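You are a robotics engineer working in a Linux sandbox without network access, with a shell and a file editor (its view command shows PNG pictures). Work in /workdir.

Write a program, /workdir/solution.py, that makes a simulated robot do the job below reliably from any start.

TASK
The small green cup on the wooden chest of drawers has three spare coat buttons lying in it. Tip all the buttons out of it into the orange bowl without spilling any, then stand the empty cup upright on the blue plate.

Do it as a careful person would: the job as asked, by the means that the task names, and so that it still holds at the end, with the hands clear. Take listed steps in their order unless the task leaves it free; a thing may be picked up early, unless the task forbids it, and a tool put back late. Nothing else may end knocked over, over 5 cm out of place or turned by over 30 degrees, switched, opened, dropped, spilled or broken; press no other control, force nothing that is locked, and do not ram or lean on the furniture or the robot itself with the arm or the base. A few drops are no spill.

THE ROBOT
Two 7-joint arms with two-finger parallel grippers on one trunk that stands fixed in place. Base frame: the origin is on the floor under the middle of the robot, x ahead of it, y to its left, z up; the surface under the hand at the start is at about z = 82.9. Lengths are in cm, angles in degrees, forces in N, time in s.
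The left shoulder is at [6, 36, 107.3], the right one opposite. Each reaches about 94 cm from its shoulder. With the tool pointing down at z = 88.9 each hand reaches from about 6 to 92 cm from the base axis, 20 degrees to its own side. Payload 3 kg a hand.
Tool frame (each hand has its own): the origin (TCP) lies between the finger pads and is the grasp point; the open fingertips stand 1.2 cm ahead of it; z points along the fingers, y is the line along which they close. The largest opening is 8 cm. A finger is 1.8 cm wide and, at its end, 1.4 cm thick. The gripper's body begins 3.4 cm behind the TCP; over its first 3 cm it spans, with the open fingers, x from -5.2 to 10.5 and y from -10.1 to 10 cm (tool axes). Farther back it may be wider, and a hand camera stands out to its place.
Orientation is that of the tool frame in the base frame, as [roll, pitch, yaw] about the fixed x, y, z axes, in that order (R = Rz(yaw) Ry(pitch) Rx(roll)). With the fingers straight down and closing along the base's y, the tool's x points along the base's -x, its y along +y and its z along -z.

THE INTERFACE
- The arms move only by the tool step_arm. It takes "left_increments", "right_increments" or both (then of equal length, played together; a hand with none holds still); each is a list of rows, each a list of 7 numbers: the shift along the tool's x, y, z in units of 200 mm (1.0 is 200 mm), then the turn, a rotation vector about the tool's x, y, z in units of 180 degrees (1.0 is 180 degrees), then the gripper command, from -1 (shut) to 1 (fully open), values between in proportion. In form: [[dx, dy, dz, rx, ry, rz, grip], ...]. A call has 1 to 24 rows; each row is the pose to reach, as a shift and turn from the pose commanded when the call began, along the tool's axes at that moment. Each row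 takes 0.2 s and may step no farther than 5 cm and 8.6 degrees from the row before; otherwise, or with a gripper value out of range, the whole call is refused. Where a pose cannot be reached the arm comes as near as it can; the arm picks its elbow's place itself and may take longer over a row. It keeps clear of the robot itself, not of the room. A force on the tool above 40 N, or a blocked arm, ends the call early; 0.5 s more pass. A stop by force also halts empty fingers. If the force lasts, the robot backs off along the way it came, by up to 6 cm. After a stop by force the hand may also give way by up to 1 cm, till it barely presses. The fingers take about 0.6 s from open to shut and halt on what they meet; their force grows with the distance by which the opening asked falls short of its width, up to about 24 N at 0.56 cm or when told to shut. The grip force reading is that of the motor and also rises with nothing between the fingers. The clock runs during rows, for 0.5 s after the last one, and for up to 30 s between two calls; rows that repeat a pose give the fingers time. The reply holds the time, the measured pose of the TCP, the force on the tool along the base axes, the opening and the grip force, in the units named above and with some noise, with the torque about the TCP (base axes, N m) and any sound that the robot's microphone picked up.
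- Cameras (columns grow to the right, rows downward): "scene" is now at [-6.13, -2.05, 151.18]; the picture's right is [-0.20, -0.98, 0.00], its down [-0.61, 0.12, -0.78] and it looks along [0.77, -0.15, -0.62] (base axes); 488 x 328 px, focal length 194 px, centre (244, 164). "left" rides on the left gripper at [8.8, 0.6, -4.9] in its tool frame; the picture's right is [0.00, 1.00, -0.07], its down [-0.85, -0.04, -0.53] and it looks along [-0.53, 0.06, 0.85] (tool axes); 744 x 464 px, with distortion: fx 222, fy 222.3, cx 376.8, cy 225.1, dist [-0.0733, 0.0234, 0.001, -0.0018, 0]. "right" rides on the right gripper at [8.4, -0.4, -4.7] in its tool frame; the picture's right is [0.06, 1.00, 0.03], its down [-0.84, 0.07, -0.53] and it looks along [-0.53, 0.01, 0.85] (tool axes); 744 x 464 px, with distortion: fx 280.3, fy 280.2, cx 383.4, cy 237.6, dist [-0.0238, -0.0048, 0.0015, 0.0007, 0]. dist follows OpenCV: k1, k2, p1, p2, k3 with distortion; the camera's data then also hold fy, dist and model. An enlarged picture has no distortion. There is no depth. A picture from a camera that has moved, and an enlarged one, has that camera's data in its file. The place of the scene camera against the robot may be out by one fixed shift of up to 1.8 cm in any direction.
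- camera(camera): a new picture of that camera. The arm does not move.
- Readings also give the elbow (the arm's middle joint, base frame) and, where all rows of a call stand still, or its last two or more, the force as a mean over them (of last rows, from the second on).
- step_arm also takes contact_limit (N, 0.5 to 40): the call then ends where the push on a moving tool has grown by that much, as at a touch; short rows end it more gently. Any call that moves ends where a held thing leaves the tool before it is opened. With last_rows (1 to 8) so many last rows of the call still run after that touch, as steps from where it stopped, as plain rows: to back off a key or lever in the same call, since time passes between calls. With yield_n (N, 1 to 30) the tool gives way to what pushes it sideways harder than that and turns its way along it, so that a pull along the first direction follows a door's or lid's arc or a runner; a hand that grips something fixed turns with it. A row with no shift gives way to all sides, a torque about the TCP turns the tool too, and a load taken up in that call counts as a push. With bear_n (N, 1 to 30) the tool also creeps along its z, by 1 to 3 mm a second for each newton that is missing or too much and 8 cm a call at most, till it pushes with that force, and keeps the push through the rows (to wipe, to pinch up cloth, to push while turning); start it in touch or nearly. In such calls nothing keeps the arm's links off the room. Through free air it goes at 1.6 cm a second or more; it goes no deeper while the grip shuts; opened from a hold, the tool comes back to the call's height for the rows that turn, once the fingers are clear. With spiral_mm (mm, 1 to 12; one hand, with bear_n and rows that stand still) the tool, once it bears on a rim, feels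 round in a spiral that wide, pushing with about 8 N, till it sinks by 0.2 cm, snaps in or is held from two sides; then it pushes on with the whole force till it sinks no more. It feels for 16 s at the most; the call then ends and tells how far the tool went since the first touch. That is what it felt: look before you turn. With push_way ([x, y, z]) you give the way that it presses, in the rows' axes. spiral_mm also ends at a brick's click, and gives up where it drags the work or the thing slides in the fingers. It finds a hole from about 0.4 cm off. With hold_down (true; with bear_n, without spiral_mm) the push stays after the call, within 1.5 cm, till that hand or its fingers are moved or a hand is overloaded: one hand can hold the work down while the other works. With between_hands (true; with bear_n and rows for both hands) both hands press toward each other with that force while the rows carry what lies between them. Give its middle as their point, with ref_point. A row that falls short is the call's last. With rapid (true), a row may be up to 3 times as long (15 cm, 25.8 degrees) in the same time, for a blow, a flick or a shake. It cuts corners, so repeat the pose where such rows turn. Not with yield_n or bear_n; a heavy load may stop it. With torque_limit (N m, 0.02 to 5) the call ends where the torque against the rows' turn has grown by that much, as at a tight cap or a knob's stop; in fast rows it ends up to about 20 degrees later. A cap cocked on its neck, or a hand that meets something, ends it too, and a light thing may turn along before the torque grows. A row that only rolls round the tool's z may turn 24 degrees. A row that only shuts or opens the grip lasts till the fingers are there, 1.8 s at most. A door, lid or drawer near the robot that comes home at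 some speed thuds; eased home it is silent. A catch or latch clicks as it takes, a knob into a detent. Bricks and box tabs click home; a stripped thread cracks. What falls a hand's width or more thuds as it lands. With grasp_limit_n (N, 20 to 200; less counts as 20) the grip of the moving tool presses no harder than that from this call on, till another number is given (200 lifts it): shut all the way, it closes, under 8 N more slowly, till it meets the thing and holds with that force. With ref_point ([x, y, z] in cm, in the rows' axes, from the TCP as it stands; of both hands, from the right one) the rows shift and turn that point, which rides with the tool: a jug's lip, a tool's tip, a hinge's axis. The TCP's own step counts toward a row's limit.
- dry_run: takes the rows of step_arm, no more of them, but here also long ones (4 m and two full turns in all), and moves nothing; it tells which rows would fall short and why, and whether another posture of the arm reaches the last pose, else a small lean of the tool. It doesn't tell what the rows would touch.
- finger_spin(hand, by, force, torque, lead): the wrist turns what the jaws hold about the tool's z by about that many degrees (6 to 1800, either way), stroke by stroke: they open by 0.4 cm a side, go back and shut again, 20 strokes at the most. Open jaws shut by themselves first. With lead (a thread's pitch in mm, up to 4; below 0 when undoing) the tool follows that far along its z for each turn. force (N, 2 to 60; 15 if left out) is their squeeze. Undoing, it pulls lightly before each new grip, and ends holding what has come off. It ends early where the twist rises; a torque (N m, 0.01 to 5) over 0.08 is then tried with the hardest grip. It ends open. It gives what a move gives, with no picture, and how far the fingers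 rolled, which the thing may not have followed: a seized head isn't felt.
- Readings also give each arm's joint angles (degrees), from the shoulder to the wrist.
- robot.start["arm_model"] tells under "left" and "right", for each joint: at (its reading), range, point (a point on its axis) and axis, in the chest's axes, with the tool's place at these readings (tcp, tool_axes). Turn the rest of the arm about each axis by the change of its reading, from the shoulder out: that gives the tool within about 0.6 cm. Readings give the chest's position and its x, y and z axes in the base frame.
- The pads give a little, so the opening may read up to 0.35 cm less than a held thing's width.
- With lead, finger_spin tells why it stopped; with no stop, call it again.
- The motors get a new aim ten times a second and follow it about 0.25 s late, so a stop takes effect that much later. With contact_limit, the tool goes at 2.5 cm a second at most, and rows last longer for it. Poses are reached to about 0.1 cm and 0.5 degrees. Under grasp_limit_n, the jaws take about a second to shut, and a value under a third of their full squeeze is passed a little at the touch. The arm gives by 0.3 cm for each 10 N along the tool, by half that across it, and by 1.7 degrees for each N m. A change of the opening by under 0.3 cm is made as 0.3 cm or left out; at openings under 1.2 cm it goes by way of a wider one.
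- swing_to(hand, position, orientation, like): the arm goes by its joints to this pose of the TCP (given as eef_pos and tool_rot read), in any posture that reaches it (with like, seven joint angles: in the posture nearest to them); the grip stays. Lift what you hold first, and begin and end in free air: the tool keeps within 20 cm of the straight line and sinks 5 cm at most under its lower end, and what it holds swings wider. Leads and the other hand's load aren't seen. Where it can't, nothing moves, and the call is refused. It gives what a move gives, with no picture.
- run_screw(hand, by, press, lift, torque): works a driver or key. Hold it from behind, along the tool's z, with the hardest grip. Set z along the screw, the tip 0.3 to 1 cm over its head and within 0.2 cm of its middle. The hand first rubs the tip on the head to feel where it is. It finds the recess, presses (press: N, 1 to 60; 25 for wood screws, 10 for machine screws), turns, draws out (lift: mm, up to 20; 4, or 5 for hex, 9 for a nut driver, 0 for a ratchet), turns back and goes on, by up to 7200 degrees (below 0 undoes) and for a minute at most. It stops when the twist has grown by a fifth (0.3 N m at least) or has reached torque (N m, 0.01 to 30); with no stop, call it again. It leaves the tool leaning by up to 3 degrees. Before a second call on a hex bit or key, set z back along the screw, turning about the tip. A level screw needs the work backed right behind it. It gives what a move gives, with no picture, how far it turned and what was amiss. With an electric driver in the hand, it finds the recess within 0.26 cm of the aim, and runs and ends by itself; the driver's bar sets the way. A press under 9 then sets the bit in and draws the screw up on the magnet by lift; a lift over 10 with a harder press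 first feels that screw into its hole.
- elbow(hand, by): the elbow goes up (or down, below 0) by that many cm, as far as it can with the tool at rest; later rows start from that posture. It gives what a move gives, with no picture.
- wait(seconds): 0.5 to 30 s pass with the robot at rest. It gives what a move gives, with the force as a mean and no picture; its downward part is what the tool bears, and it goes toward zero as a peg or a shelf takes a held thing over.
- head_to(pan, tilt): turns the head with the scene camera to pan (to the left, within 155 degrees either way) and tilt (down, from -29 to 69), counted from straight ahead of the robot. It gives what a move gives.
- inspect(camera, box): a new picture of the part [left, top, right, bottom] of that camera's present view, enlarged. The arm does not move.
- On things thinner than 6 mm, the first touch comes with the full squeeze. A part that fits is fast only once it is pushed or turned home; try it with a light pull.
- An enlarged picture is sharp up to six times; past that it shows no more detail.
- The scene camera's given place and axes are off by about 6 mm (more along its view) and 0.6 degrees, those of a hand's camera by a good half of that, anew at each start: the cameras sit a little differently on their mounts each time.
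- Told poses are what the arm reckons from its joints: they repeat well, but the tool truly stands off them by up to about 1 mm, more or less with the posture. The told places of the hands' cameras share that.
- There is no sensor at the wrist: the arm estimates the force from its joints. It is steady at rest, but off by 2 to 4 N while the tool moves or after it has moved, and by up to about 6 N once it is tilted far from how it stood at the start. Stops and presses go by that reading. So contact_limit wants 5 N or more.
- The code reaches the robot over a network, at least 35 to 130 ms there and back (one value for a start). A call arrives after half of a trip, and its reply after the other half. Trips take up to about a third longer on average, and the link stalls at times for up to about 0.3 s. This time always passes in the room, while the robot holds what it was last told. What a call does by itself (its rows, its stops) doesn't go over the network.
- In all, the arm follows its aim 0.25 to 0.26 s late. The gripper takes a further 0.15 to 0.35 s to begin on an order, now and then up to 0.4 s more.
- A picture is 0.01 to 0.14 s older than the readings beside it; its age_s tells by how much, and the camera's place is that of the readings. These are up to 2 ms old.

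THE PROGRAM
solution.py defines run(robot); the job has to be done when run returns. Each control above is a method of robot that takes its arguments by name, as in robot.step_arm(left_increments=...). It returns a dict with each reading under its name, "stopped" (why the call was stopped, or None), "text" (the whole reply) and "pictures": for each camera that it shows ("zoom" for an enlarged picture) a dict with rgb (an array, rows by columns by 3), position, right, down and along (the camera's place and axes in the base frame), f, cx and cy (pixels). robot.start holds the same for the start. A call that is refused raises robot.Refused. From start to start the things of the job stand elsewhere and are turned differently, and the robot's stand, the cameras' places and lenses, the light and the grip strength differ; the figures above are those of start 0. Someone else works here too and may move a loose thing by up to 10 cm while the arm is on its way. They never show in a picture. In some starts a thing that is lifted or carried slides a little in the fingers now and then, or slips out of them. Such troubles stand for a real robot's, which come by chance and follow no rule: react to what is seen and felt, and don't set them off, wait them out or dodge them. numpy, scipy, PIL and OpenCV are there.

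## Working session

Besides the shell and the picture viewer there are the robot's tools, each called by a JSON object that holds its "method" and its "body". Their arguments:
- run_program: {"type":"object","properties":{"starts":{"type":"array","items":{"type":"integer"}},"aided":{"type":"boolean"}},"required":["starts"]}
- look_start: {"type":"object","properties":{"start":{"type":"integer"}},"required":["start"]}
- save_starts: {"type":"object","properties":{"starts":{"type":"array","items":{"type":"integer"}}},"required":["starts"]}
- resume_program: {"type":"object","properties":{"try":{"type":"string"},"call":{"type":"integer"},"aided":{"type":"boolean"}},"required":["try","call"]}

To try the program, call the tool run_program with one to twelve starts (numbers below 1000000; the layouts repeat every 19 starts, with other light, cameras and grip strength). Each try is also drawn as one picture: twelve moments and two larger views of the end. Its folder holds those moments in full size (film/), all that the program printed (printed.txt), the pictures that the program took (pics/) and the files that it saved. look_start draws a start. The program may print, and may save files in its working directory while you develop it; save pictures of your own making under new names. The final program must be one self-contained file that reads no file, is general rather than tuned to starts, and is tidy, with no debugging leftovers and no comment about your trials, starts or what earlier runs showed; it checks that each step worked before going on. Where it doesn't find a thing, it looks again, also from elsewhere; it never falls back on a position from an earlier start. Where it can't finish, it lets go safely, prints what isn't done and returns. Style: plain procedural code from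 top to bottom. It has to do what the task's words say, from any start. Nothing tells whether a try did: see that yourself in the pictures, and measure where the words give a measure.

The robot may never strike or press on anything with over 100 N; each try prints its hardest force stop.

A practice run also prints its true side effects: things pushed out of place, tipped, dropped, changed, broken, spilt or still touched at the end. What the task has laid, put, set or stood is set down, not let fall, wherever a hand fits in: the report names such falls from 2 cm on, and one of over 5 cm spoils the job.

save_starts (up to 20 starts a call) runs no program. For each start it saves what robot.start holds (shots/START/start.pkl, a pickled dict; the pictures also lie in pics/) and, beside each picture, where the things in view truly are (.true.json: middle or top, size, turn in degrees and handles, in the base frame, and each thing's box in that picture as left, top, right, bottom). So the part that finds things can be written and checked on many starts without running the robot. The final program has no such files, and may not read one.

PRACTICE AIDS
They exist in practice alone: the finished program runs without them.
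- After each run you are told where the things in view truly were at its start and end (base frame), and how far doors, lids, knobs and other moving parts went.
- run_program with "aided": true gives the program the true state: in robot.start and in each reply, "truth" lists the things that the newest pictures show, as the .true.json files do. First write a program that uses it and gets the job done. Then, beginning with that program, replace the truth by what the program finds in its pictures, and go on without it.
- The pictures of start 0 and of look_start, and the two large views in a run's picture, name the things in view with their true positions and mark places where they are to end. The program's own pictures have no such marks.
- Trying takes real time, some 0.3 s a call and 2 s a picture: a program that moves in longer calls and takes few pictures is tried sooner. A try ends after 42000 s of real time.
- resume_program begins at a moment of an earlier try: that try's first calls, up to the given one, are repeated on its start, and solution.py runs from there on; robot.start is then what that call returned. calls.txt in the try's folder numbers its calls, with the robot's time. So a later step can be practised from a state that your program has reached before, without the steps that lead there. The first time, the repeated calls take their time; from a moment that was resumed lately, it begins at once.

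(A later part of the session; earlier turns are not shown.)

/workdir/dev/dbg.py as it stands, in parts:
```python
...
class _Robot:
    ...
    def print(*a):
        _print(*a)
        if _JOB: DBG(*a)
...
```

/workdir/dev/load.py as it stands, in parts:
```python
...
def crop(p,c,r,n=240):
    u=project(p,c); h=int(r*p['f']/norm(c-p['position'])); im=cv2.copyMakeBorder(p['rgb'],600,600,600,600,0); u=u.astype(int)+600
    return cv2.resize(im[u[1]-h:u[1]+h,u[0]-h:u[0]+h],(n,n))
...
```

{"method": "run_program", "body": {"starts": [8000,8001,8002,8003,8004,8005,8006,8007,8008,8009,8010,8011]}}

```text
start 8000: the program ran to its end; ended at 157 s after 104 calls; force stops 0; side effects: none; picture: runs/037_start8000/film.png
truly, at the start (base frame, cm): cup middle [65.6, 16.3, 86.7], turned -23.0 degrees; muesli bowl middle [65.1, -1.2, 86.5], turned 5.0 degrees; coat button middle [63.9, 17.0, 85.3], turned -43.0 degrees; side plate middle [86.7, -25.1, 84.6], turned -102.0 degrees; hand cream bottle middle [72.0, 31.3, 88.7], turned 162.0 degrees; earphone case middle [62.2, 35.5, 84.5], turned 180.0 degrees; cordless phone middle [95.6, 22.5, 97.4], turned -89.0 degrees; travel adapter middle [87.0, 32.3, 84.6], turned -177.0 degrees
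truly, at the end (base frame, cm): cup middle [86.2, -27.7, 87.2], turned -89.0 degrees; muesli bowl middle [65.1, -1.2, 86.5], turned 5.0 degrees; coat button middle [67.1, -2.2, 84.3], turned -89.0 degrees; coat button middle [66.8, 0.3, 84.3], turned 13.0 degrees; side plate middle [86.7, -25.1, 84.6], turned -102.0 degrees; earphone case middle [62.2, 35.5, 84.5], turned 180.0 degrees
truly, parts that move: top left pine drawer slides from 0 (shut) to 314 (open) mm: 0 at the start, 0 to 0 on the way, 0 at the end; top right pine drawer slides from 0 (shut) to 314 (open) mm: 0 at the start, 0 to 0 on the way, 0 at the end
Done: all 3 buttons lie in the bowl.
Done: the cup stands upright on the plate.

start 8001: the program ran to its end; ended at 100 s after 74 calls; force stops 0; side effects: none; picture: runs/037_start8001/film.png
truly, at the start (base frame, cm): cup middle [71.9, -29.1, 85.2], turned 140.0 degrees; muesli bowl middle [73.8, -53.2, 85.0], turned -46.0 degrees; side plate middle [53.0, -67.0, 83.1], turned -107.0 degrees
truly, at the end (base frame, cm): cup middle [52.0, -65.9, 85.7], turned 104.0 degrees; muesli bowl middle [73.8, -53.2, 85.0], turned -46.0 degrees; coat button middle [73.8, -54.1, 82.8], turned -63.0 degrees; coat button middle [71.4, -53.9, 82.8], turned -165.0 degrees; coat button middle [75.5, -52.3, 82.8], turned 117.0 degrees; side plate middle [53.0, -67.0, 83.1], turned -107.0 degrees
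truly, parts that move: top left pine drawer slides from 0 (shut) to 314 (open) mm: 0 at the start, 0 to 0 on the way, 0 at the end; top right pine drawer slides from 0 (shut) to 314 (open) mm: 0 at the start, 0 to 0 on the way, 0 at the end
Done: all 3 buttons lie in the bowl.
Done: the cup stands upright on the plate.

start 8002: the program ran to its end; ended at 147 s after 108 calls; force stops 0; side effects: none; picture: runs/037_start8002/film.png
truly, at the start (base frame, cm): cup middle [82.3, 13.4, 84.8], turned 86.0 degrees; muesli bowl middle [80.7, -1.6, 84.6], turned -98.0 degrees; side plate middle [86.2, -23.1, 82.7], turned -15.0 degrees; hand cream bottle middle [74.6, 34.4, 86.2], turned -160.0 degrees; earphone case middle [66.0, 36.1, 82.5], turned 175.0 degrees
truly, at the end (base frame, cm): cup middle [88.0, -23.5, 85.3], turned -19.0 degrees; muesli bowl middle [80.7, -1.6, 84.6], turned -98.0 degrees; coat button middle [81.4, 0.7, 82.4], turned 83.0 degrees; side plate middle [86.2, -23.1, 82.7], turned -15.0 degrees; earphone case middle [66.0, 36.1, 82.5], turned 175.0 degrees
truly, parts that move: top left pine drawer slides from 0 (shut) to 314 (open) mm: 0 at the start, 0 to 0 on the way, 0 at the end; top right pine drawer slides from 0 (shut) to 314 (open) mm: 47.6 at the start, 47.6 to 47.6 on the way, 47.6 at the end
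Done: all 3 buttons lie in the bowl.
Done: the cup stands upright on the plate.

start 8003: the program ran to its end; ended at 213 s after 133 calls; force stops 0; side effects: none; picture: runs/037_start8003/film.png
truly, at the start (base frame, cm): cup middle [82.3, 12.2, 85.8], turned 69.0 degrees; muesli bowl middle [67.5, 3.5, 85.6], turned 89.0 degrees; side plate middle [78.6, -28.1, 83.6], turned -56.0 degrees
truly, at the end (base frame, cm): cup middle [79.7, -28.8, 86.3], turned 29.0 degrees; muesli bowl middle [67.5, 3.5, 85.6], turned 89.0 degrees; coat button middle [67.1, 5.4, 83.8], turned -62.0 degrees; coat button middle [64.7, 5.8, 83.9], turned -163.0 degrees; side plate middle [78.6, -28.1, 83.6], turned -56.0 degrees; earphone case middle [70.7, 34.3, 86.2], turned 41.0 degrees
truly, parts that move: top left pine drawer slides from 0 (shut) to 314 (open) mm: 0 at the start, 0 to 0 on the way, 0 at the end; top right pine drawer slides from 0 (shut) to 314 (open) mm: 0 at the start, 0 to 0 on the way, 0 at the end
Trouble: the cup is not between the fingers
Done: all 3 buttons lie in the bowl.
Done: the cup stands upright on the plate.

start 8004: the program ran to its end; ended at 216 s after 137 calls; force stops 0; side effects: none; picture: runs/037_start8004/film.png
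truly, at the start (base frame, cm): cup middle [68.3, 13.2, 85.3], turned -3.0 degrees; muesli bowl middle [54.2, -5.1, 85.1], turned 130.0 degrees; coat button middle [66.4, 13.3, 83.9], turned -23.0 degrees; side plate middle [87.2, -12.1, 83.1], turned -126.0 degrees; cordless phone middle [65.7, 25.7, 95.7], turned -46.0 degrees; hand cream bottle middle [42.9, 7.8, 86.7], turned -126.0 degrees; phone charger middle [66.3, 26.2, 90.0], turned -46.0 degrees; phone charger plug middle [80.7, 20.7, 92.5], turned -46.0 degrees; earphone case middle [33.2, 13.6, 83.0], turned 164.0 degrees
truly, at the end (base frame, cm): cup middle [88.1, -12.4, 85.8], turned 9.0 degrees; muesli bowl middle [54.2, -5.1, 85.1], turned 130.0 degrees; coat button middle [55.4, -6.2, 82.9], turned -147.0 degrees; coat button middle [52.0, -5.9, 82.9], turned 89.0 degrees; coat button middle [53.5, -3.1, 82.9], turned 78.0 degrees; side plate middle [87.2, -12.1, 83.1], turned -126.0 degrees; cordless phone middle [65.7, 25.7, 95.7], turned -46.0 degrees; travel adapter middle [56.6, 34.2, 83.1], turned -173.0 degrees; earphone case middle [33.2, 13.6, 83.0], turned 164.0 degrees; hand cream bottle middle [42.9, 7.8, 86.7], turned -126.0 degrees; phone charger middle [66.3, 26.2, 90.0], turned -46.0 degrees
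truly, parts that move: top left pine drawer slides from 0 (shut) to 314 (open) mm: 44.2 at the start, 44.2 to 44.2 on the way, 44.2 at the end; top right pine drawer slides from 0 (shut) to 314 (open) mm: 0 at the start, 0 to 0 on the way, 0 at the end
Trouble: the cup is not between the fingers
Done: all 3 buttons lie in the bowl.
Done: the cup stands upright on the plate.

start 8005: the program ran to its end; ended at 141 s after 103 calls; force stops 0; side effects: none; picture: runs/037_start8005/film.png
truly, at the start (base frame, cm): cup middle [81.6, 7.0, 86.4], turned 22.0 degrees; muesli bowl middle [62.4, -23.1, 86.2], turned 170.0 degrees; coat button middle [79.8, 6.3, 84.9], turned 2.0 degrees; side plate middle [86.7, -30.0, 84.2], turned -51.0 degrees; hand cream bottle middle [76.7, 27.5, 88.4], turned 144.0 degrees; earphone case middle [67.4, 25.8, 85.2], turned -163.0 degrees; cordless phone middle [97.5, 16.5, 97.1], turned -95.0 degrees; hall table lamp middle [83.5, -64.5, 115.6], turned 178.0 degrees; phone charger middle [98.3, 16.4, 91.1], turned -95.0 degrees; travel adapter middle [93.8, 30.8, 86.3], turned 90.0 degrees
truly, at the end (base frame, cm): cup middle [88.4, -30.8, 86.9], turned -5.0 degrees; muesli bowl middle [62.4, -23.1, 86.2], turned 170.0 degrees; coat button middle [64.6, -22.7, 83.9], turned -140.0 degrees; coat button middle [60.0, -23.4, 83.9], turned 174.0 degrees; coat button middle [62.1, -21.1, 83.9], turned 113.0 degrees; side plate middle [86.7, -30.0, 84.2], turned -51.0 degrees
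truly, parts that move: top left pine drawer slides from 0 (shut) to 314 (open) mm: 0 at the start, 0 to 0 on the way, 0 at the end; top right pine drawer slides from 0 (shut) to 314 (open) mm: 0 at the start, 0 to 0 on the way, 0 at the end
Done: all 3 buttons lie in the bowl.
Done: the cup stands upright on the plate.

start 8006: the program ran to its end; ended at 169 s after 104 calls; force stops 0; side effects: none; picture: runs/037_start8006/film.png
truly, at the start (base frame, cm): cup middle [76.8, 28.2, 86.0], turned -101.0 degrees; muesli bowl middle [67.4, 3.2, 85.8], turned -168.0 degrees; side plate middle [81.1, -17.7, 83.8], turned -99.0 degrees; hand cream bottle middle [74.1, 39.9, 87.6], turned -169.0 degrees; earphone case middle [65.8, 43.5, 83.7], turned -159.0 degrees
truly, at the end (base frame, cm): cup middle [82.5, -18.5, 86.5], turned -22.0 degrees; muesli bowl middle [67.4, 3.2, 85.8], turned -168.0 degrees; coat button middle [66.1, 3.7, 83.6], turned -135.0 degrees; coat button middle [69.1, 4.8, 83.6], turned -104.0 degrees; coat button middle [69.2, 2.2, 83.6], turned -6.0 degrees; side plate middle [81.1, -17.7, 83.8], turned -99.0 degrees; earphone case middle [65.8, 43.5, 83.7], turned -159.0 degrees
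truly, parts that move: top left pine drawer slides from 0 (shut) to 314 (open) mm: 0 at the start, 0 to 0 on the way, 0 at the end; top right pine drawer slides from 0 (shut) to 314 (open) mm: 0 at the start, 0 to 0 on the way, 0 at the end
Done: all 3 buttons lie in the bowl.
Done: the cup stands upright on the plate.

start 8007: the program ran to its end; ended at 159 s after 101 calls; force stops 0; side effects: none; picture: runs/037_start8007/film.png
truly, at the start (base frame, cm): cup middle [79.0, 19.9, 84.8], turned -173.0 degrees; muesli bowl middle [64.2, 8.2, 84.6], turned -159.0 degrees; side plate middle [85.3, -19.3, 82.7], turned -92.0 degrees; hand cream bottle middle [69.9, 27.3, 86.6], turned -160.0 degrees
truly, at the end (base frame, cm): cup middle [86.8, -18.7, 85.3], turned 6.0 degrees; muesli bowl middle [64.2, 8.2, 84.6], turned -159.0 degrees; coat button middle [64.1, 6.0, 82.4], turned 139.0 degrees; coat button middle [62.0, 7.4, 82.4], turned -117.0 degrees; coat button middle [64.1, 10.4, 82.4], turned 152.0 degrees; side plate middle [85.3, -19.3, 82.7], turned -92.0 degrees; earphone case middle [63.3, 41.7, 82.5], turned 1.0 degrees; hand cream bottle middle [69.9, 27.3, 86.6], turned -160.0 degrees
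truly, parts that move: top left pine drawer slides from 0 (shut) to 314 (open) mm: 0 at the start, 0 to 0 on the way, 0 at the end; top right pine drawer slides from 0 (shut) to 314 (open) mm: 0 at the start, 0 to 0 on the way, 0 at the end
Done: all 3 buttons lie in the bowl.
Done: the cup stands upright on the plate.

start 8008: the program ran to its end; ended at 148 s after 100 calls; force stops 0; side effects: none; picture: runs/037_start8008/film.png
truly, at the start (base frame, cm): cup middle [90.5, 22.1, 86.4], turned -38.0 degrees; muesli bowl middle [63.1, 16.2, 86.2], turned 40.0 degrees; side plate middle [69.3, -11.3, 84.3], turned 89.0 degrees; earphone case middle [59.7, 37.4, 85.3], turned -160.0 degrees; hand cream bottle middle [70.8, 41.6, 88.6], turned -152.0 degrees
truly, at the end (base frame, cm): cup middle [70.2, -12.0, 86.9], turned -89.0 degrees; muesli bowl middle [63.1, 16.2, 86.2], turned 40.0 degrees; coat button middle [62.2, 18.2, 84.0], turned -10.0 degrees; coat button middle [62.9, 14.4, 84.0], turned -82.0 degrees; coat button middle [60.9, 16.0, 84.0], turned -140.0 degrees; side plate middle [69.3, -11.3, 84.3], turned 89.0 degrees; earphone case middle [59.7, 37.4, 85.3], turned -160.0 degrees; hand cream bottle middle [70.8, 41.6, 88.6], turned -152.0 degrees
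truly, parts that move: top left pine drawer slides from 0 (shut) to 314 (open) mm: 0 at the start, 0 to 0 on the way, 0 at the end; top right pine drawer slides from 0 (shut) to 314 (open) mm: 0 at the start, 0 to 0 on the way, 0 at the end
Done: all 3 buttons lie in the bowl.
Done: the cup stands upright on the plate.

start 8009: the program ran to its end; ended at 109 s after 75 calls; force stops 0; side effects: none; picture: runs/037_start8009/film.png
truly, at the start (base frame, cm): cup middle [73.0, 17.3, 86.4], turned -128.0 degrees; muesli bowl middle [61.5, 0.3, 86.2], turned -128.0 degrees; coat button middle [74.1, 18.7, 85.0], turned -148.0 degrees; side plate middle [78.0, -23.9, 84.3], turned 96.0 degrees; hand cream bottle middle [67.0, 25.2, 88.2], turned -174.0 degrees
truly, at the end (base frame, cm): cup middle [76.1, -26.0, 86.9], turned -129.0 degrees; muesli bowl middle [61.5, 0.3, 86.2], turned -128.0 degrees; coat button middle [62.1, 2.6, 84.0], turned 78.0 degrees; coat button middle [60.2, -2.2, 84.3], turned 117.0 degrees; side plate middle [78.0, -23.9, 84.3], turned 96.0 degrees; earphone case middle [65.7, 35.9, 86.6], turned 127.0 degrees; hand cream bottle middle [67.0, 25.2, 88.2], turned -174.0 degrees
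truly, parts that move: top left pine drawer slides from 0 (shut) to 314 (open) mm: 0 at the start, 0 to 0 on the way, 0 at the end; top right pine drawer slides from 0 (shut) to 314 (open) mm: 57 at the start, 57 to 57 on the way, 57 at the end
Done: all 3 buttons lie in the bowl.
Done: the cup stands upright on the plate.

start 8010: the program ran to its end; ended at 131 s after 90 calls; force stops 0; side effects: none; picture: runs/037_start8010/film.png
truly, at the start (base frame, cm): cup middle [69.0, 14.8, 85.4], turned 79.0 degrees; muesli bowl middle [92.7, -3.9, 85.2], turned -40.0 degrees; coat button middle [68.6, 13.0, 84.0], turned 59.0 degrees; side plate middle [70.6, -30.3, 83.3], turned -45.0 degrees
truly, at the end (base frame, cm): cup middle [71.7, -29.5, 85.9], turned 48.0 degrees; muesli bowl middle [92.7, -3.9, 85.2], turned -40.0 degrees; side plate middle [70.6, -30.3, 83.3], turned -45.0 degrees
truly, parts that move: top left pine drawer slides from 0 (shut) to 314 (open) mm: 0 at the start, 0 to 0 on the way, 0 at the end; top right pine drawer slides from 0 (shut) to 314 (open) mm: 0 at the start, 0 to 0 on the way, 0 at the end
Done: all 3 buttons lie in the bowl.
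Done: the cup stands upright on the plate.

start 8011: the program ran to its end; ended at 160 s after 105 calls; force stops 0; side effects: none; picture: runs/037_start8011/film.png
truly, at the start (base frame, cm): cup middle [75.9, 4.2, 85.3], turned 106.0 degrees; muesli bowl middle [91.6, -17.1, 85.1], turned 174.0 degrees; side plate middle [61.8, -24.7, 83.1], turned 81.0 degrees; hand cream bottle middle [75.6, 18.8, 87.2], turned 120.0 degrees; hall table lamp middle [74.4, -64.4, 114.6], turned -164.0 degrees; earphone case middle [68.1, 29.1, 83.0], turned 110.0 degrees
truly, at the end (base frame, cm): cup middle [61.5, -26.0, 85.8], turned -133.0 degrees; muesli bowl middle [91.6, -17.1, 85.1], turned 174.0 degrees; side plate middle [61.8, -24.7, 83.1], turned 81.0 degrees; hall table lamp middle [74.4, -64.4, 114.6], turned -164.0 degrees
truly, parts that move: top left pine drawer slides from 0 (shut) to 314 (open) mm: 0 at the start, 0 to 0 on the way, 0 at the end; top right pine drawer slides from 0 (shut) to 314 (open) mm: 0 at the start, 0 to 0 on the way, 0 at the end
Trouble: the cup has slid in the fingers
Done: all 3 buttons lie in the bowl.
Done: the cup stands upright on the plate.
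```

```bash
cd /workdir && ls runs/037_start8010/ runs/037_start8010/pics | head -80; ls runs/037_start8010/film; cat runs/037_start8010/calls.txt | cut -c1-160 | tail -30
```

```text
runs/037_start8010/:
calls.txt
film
film.png
pics
printed.txt
solution.py

runs/037_start8010/pics:
000_left.json
000_left.png
000_right.json
000_right.png
000_scene.json
000_scene.png
001_left.json
001_left.png
002_right.json
002_right.png
003_scene.json
003_scene.png
008_right.json
008_right.png
014_right.json
014_right.png
023_left.json
023_left.png
024_zoom.json
024_zoom.png
028_right.json
028_right.png
034_right.json
034_right.png
036_right.json
036_right.png
041_right.json
041_right.png
042_left.json
042_left.png
043_scene.json
043_scene.png
068_right.json
068_right.png
069_zoom.json
069_zoom.png
072_left.json
072_left.png
077_right.json
077_right.png
078_left.json
078_left.png
079_scene.json
079_scene.png
083_right.json
083_right.png
091_left.json
091_left.png
092_right.json
092_right.png
093_scene.json
093_scene.png
095_right.json
095_right.png
100_right.json
100_right.png
101_zoom.json
101_zoom.png
106_right.json
106_right.png
107_zoom.json
107_zoom.png
00_0s.png
01_8s.png
02_27s.png
03_38s.png
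04_50s.png
05_58s.png
06_75s.png
07_85s.png
08_94s.png
09_107s.png
10_124s.png
11_131s.png
61 93.6 s swing_to
62 93.7 s camera
63 93.8 s camera
64 93.9 s camera
65 95.5 s swing_to
66 97.0 s swing_to
67 98.1 s swing_to
68 98.2 s camera
69 100.1 s step_arm
70 103.1 s step_arm
71 104.9 s step_arm
72 106.8 s step_arm
73 109.3 s swing_to
74 109.4 s camera
75 109.5 s camera
76 109.6 s camera
77 115.2 s swing_to
78 115.3 s camera
79 117.2 s swing_to
80 119.0 s swing_to
81 120.0 s swing_to
82 120.1 s camera
83 120.5 s inspect
84 122.5 s swing_to
85 124.1 s swing_to
86 125.2 s swing_to
87 125.3 s camera
88 125.4 s inspect
89 129.6 s swing_to
90 131.0 s swing_to
```

```bash
cd /workdir && cat > dev/final_check.py <<'E'
import sys,glob
from PIL import Image, ImageDraw
runs=sorted(glob.glob(f'/workdir/runs/{sys.argv[1]}_*'))
W,H=260,220
for name,idx in (('bowl',-2),('cup',-1)):
    out=Image.new('RGB',(W*4,H*((len(runs)+3)//4)))
    for i,r in enumerate(runs):
        z=sorted(glob.glob(r+'/pics/*_zoom.png'))[idx]
        im=Image.open(z).convert('RGB'); im.thumbnail((W,H))
        ImageDraw.Draw(im).text((4,4),r.split('start')[-1],fill=(255,0,0))
        out.paste(im,(W*(i%4),H*(i//4)))
    out.save(f'/workdir/pics/final_{name}.png')
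E
python dev/final_check.py 037
```

```text
(no output)
```

View /workdir/pics/final_bowl.png

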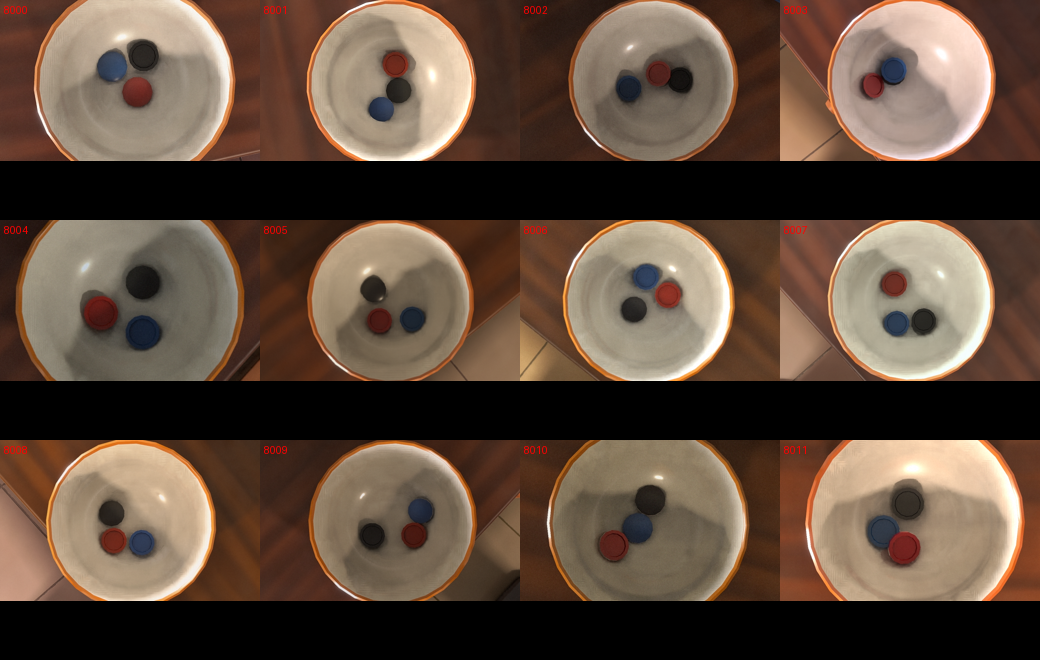

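View /workdir/pics/final_cup.png

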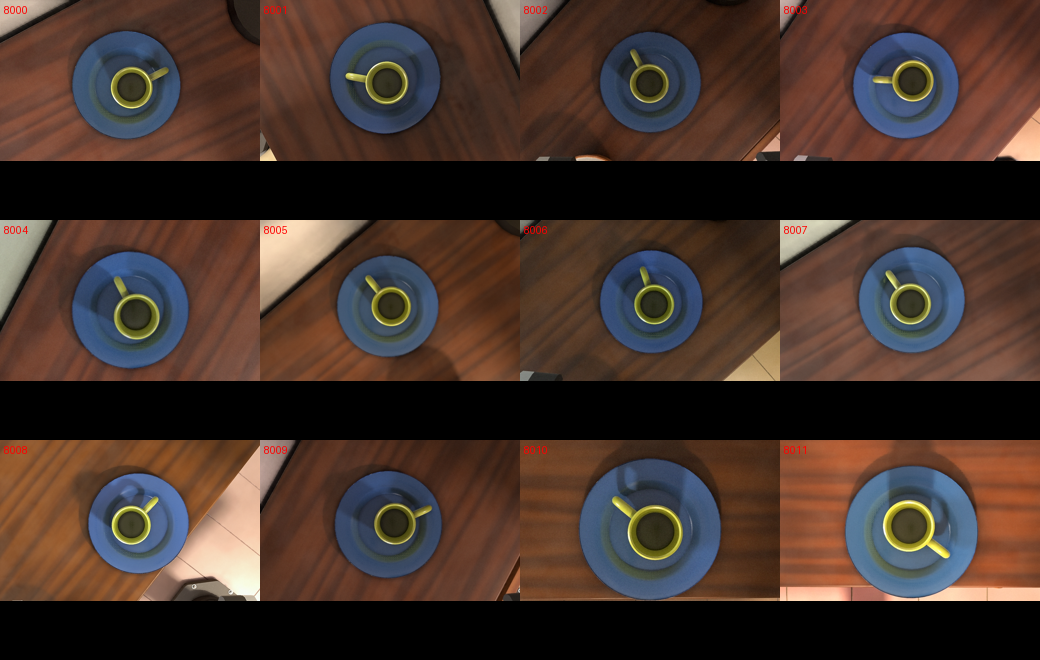

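```bash
cd /workdir && python - <<'E'
import glob
from PIL import Image
z=sorted(glob.glob('runs/037_start8003/pics/*_zoom.png'))
print(z)
im=Image.open(z[-2]).convert('RGB'); w,h=im.size
a=im.crop((int(w*.27),int(h*.25),int(w*.57),int(h*.72))).resize((660,650),Image.LANCZOS)
b=Image.open(z[-3]).convert('RGB'); b.thumbnail((700,650))
out=Image.new('RGB',(1360,650)); out.paste(a,(0,0)); out.paste(b,(660,0)); out.save('pics/a.png')
E
for s in 8003 8004 8011; do echo == $s; cat runs/037_start$s/printed.txt; awk 'NF>4' runs/037_start$s/calls.txt | cut -c1-200; done
```

```text
['runs/037_start8003/pics/017_zoom.png', 'runs/037_start8003/pics/057_zoom.png', 'runs/037_start8003/pics/086_zoom.png', 'runs/037_start8003/pics/128_zoom.png', 'runs/037_start8003/pics/153_zoom.png', 'runs/037_start8003/pics/157_zoom.png']
== 8003
Trouble: the cup is not between the fingers
Done: all 3 buttons lie in the bowl.
Done: the cup stands upright on the plate.
== 8004
Trouble: the cup is not between the fingers
Done: all 3 buttons lie in the bowl.
Done: the cup stands upright on the plate.
== 8011
Trouble: the cup has slid in the fingers
Done: all 3 buttons lie in the bowl.
Done: the cup stands upright on the plate.
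```

View /workdir/pics/a.png

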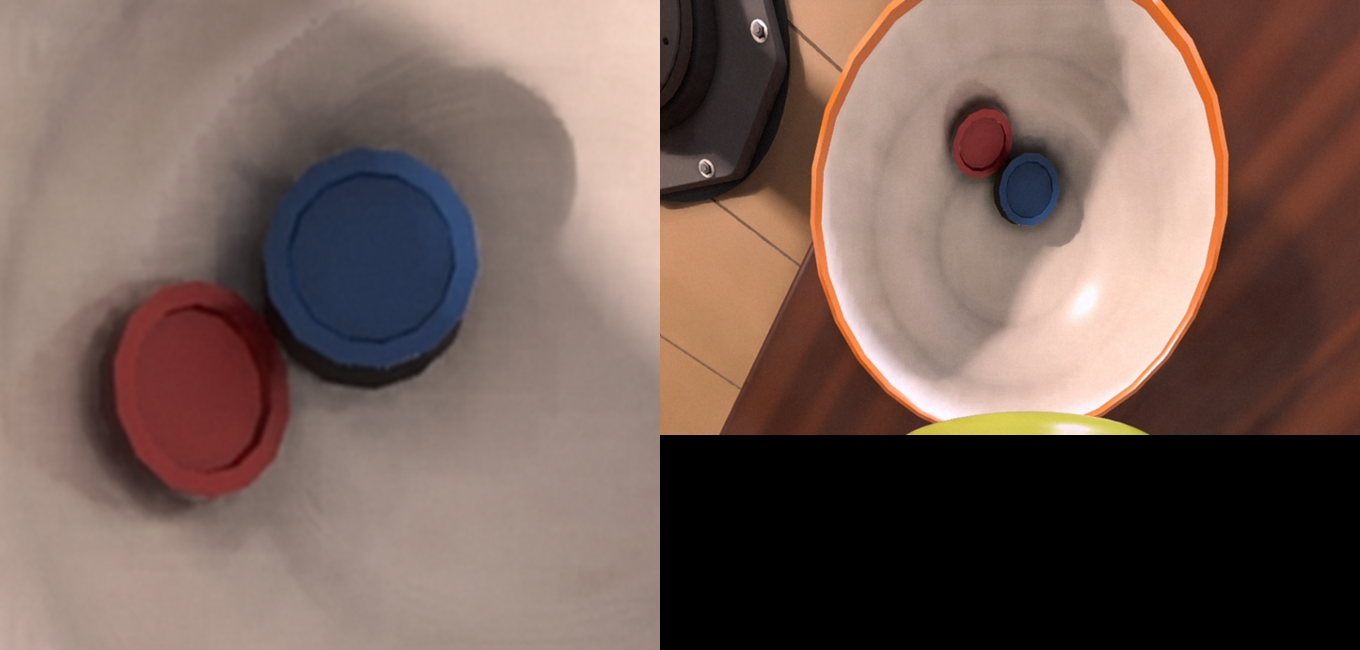

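View /workdir/runs/037_start8003/film.png

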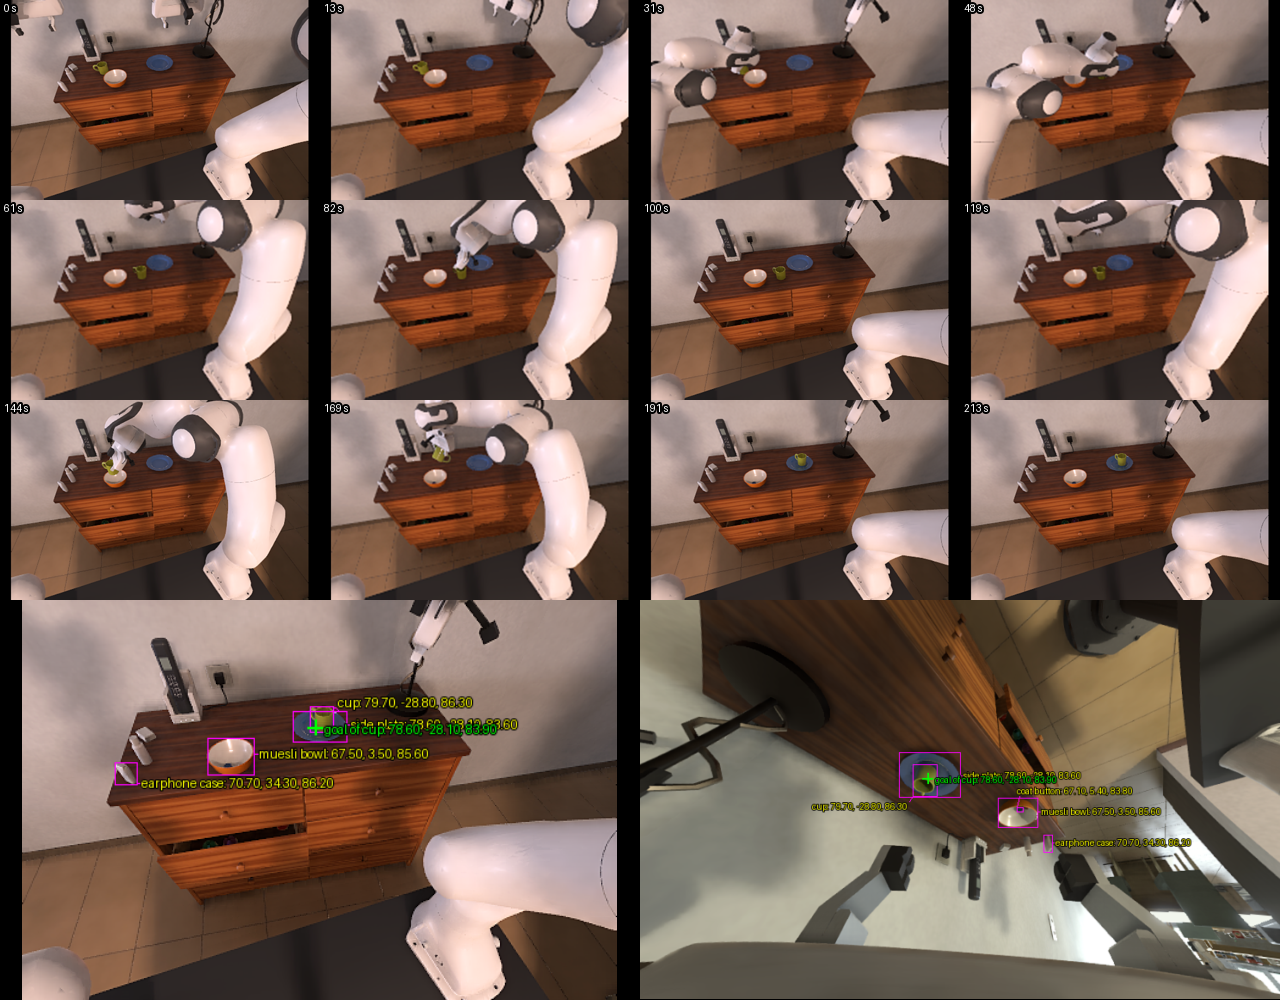

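View /workdir/runs/037_start8004/film.png

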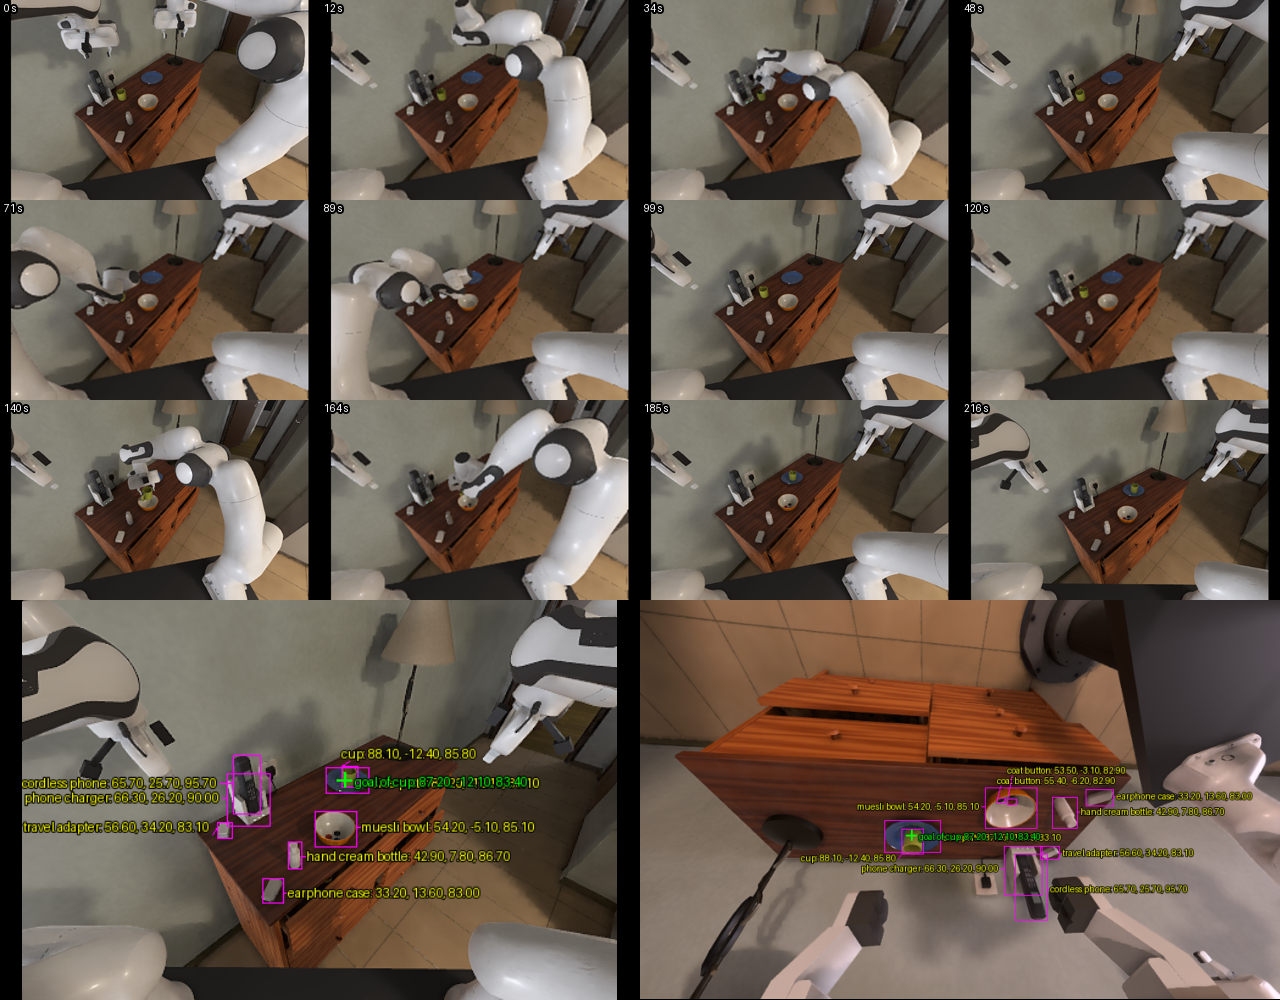

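```bash
cd /workdir && sed -n 44,62p runs/037_start8003/calls.txt | tr '\n' ';'; echo; ls runs/037_start8003/pics | grep png | tr '\n' ' '; echo; sed -n 14,34p runs/037_start8004/calls.txt | tr '\n' ';'; echo; ls runs/037_start8004/pics | grep png | tr '\n' ' '; echo;  ls runs/037_start8011/pics | grep png | tr '\n' ' '
```

```text
44 72.5 s camera;45 72.7 s inspect;46 82.2 s swing_to;47 83.2 s swing_to;48 83.3 s camera;49 85.6 s step_arm;50 89.0 s step_arm;51 90.9 s step_arm;52 91.0 s camera;53 92.8 s step_arm;54 92.9 s camera;55 95.2 s swing_to;56 97.2 s step_arm;57 99.7 s swing_to;58 99.8 s camera;59 100.0 s camera;60 100.1 s camera;61 107.2 s swing_to;62 107.4 s camera;
000_left.png 000_right.png 000_scene.png 001_left.png 002_right.png 003_scene.png 007_right.png 014_left.png 016_left.png 017_zoom.png 020_left.png 025_left.png 027_left.png 034_left.png 043_left.png 044_right.png 045_scene.png 048_right.png 052_left.png 056_right.png 057_zoom.png 061_right.png 066_right.png 068_right.png 073_left.png 074_right.png 075_scene.png 078_right.png 082_left.png 085_right.png 086_zoom.png 091_right.png 096_right.png 098_right.png 102_right.png 103_left.png 104_scene.png 127_right.png 128_zoom.png 133_left.png 134_scene.png 135_right.png 144_left.png 145_right.png 146_scene.png 148_right.png 152_left.png 153_zoom.png 156_right.png 157_zoom.png 
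14 27.8 s swing_to;15 31.3 s swing_to;16 31.4 s camera;17 33.6 s step_arm;18 37.0 s step_arm;19 38.8 s step_arm;20 38.8 s camera;21 40.5 s step_arm;22 40.6 s camera;23 42.3 s swing_to;24 44.5 s step_arm;25 47.8 s swing_to;26 47.9 s camera;27 48.0 s camera;28 48.0 s camera;29 55.0 s swing_to;30 55.1 s camera;31 58.1 s swing_to;32 58.1 s camera;33 60.7 s swing_to;34 63.3 s swing_to;
000_left.png 000_right.png 000_scene.png 001_left.png 002_right.png 003_scene.png 009_right.png 011_right.png 015_left.png 016_zoom.png 020_right.png 026_right.png 028_right.png 033_left.png 034_right.png 035_scene.png 038_right.png 040_right.png 044_left.png 045_zoom.png 048_left.png 053_left.png 055_left.png 058_left.png 070_left.png 071_right.png 072_scene.png 075_right.png 077_right.png 081_left.png 082_zoom.png 086_right.png 091_right.png 093_right.png 100_right.png 101_left.png 102_scene.png 127_right.png 128_zoom.png 132_left.png 133_scene.png 134_right.png 141_left.png 142_right.png 143_scene.png 147_left.png 148_right.png 149_scene.png 154_right.png 156_right.png 157_zoom.png 159_right.png 160_zoom.png 
000_left.png 000_right.png 000_scene.png 001_left.png 002_right.png 003_scene.png 008_right.png 013_right.png 021_left.png 022_zoom.png 026_right.png 032_right.png 034_right.png 035_right.png 041_left.png 043_right.png 044_scene.png 047_right.png 049_right.png 054_left.png 055_zoom.png 059_right.png 065_right.png 067_right.png 072_right.png 073_left.png 074_scene.png 099_right.png 100_zoom.png 103_left.png 104_scene.png 105_right.png 113_left.png 114_right.png 115_scene.png 117_right.png 120_right.png 121_zoom.png 123_right.png 124_zoom.png 
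```

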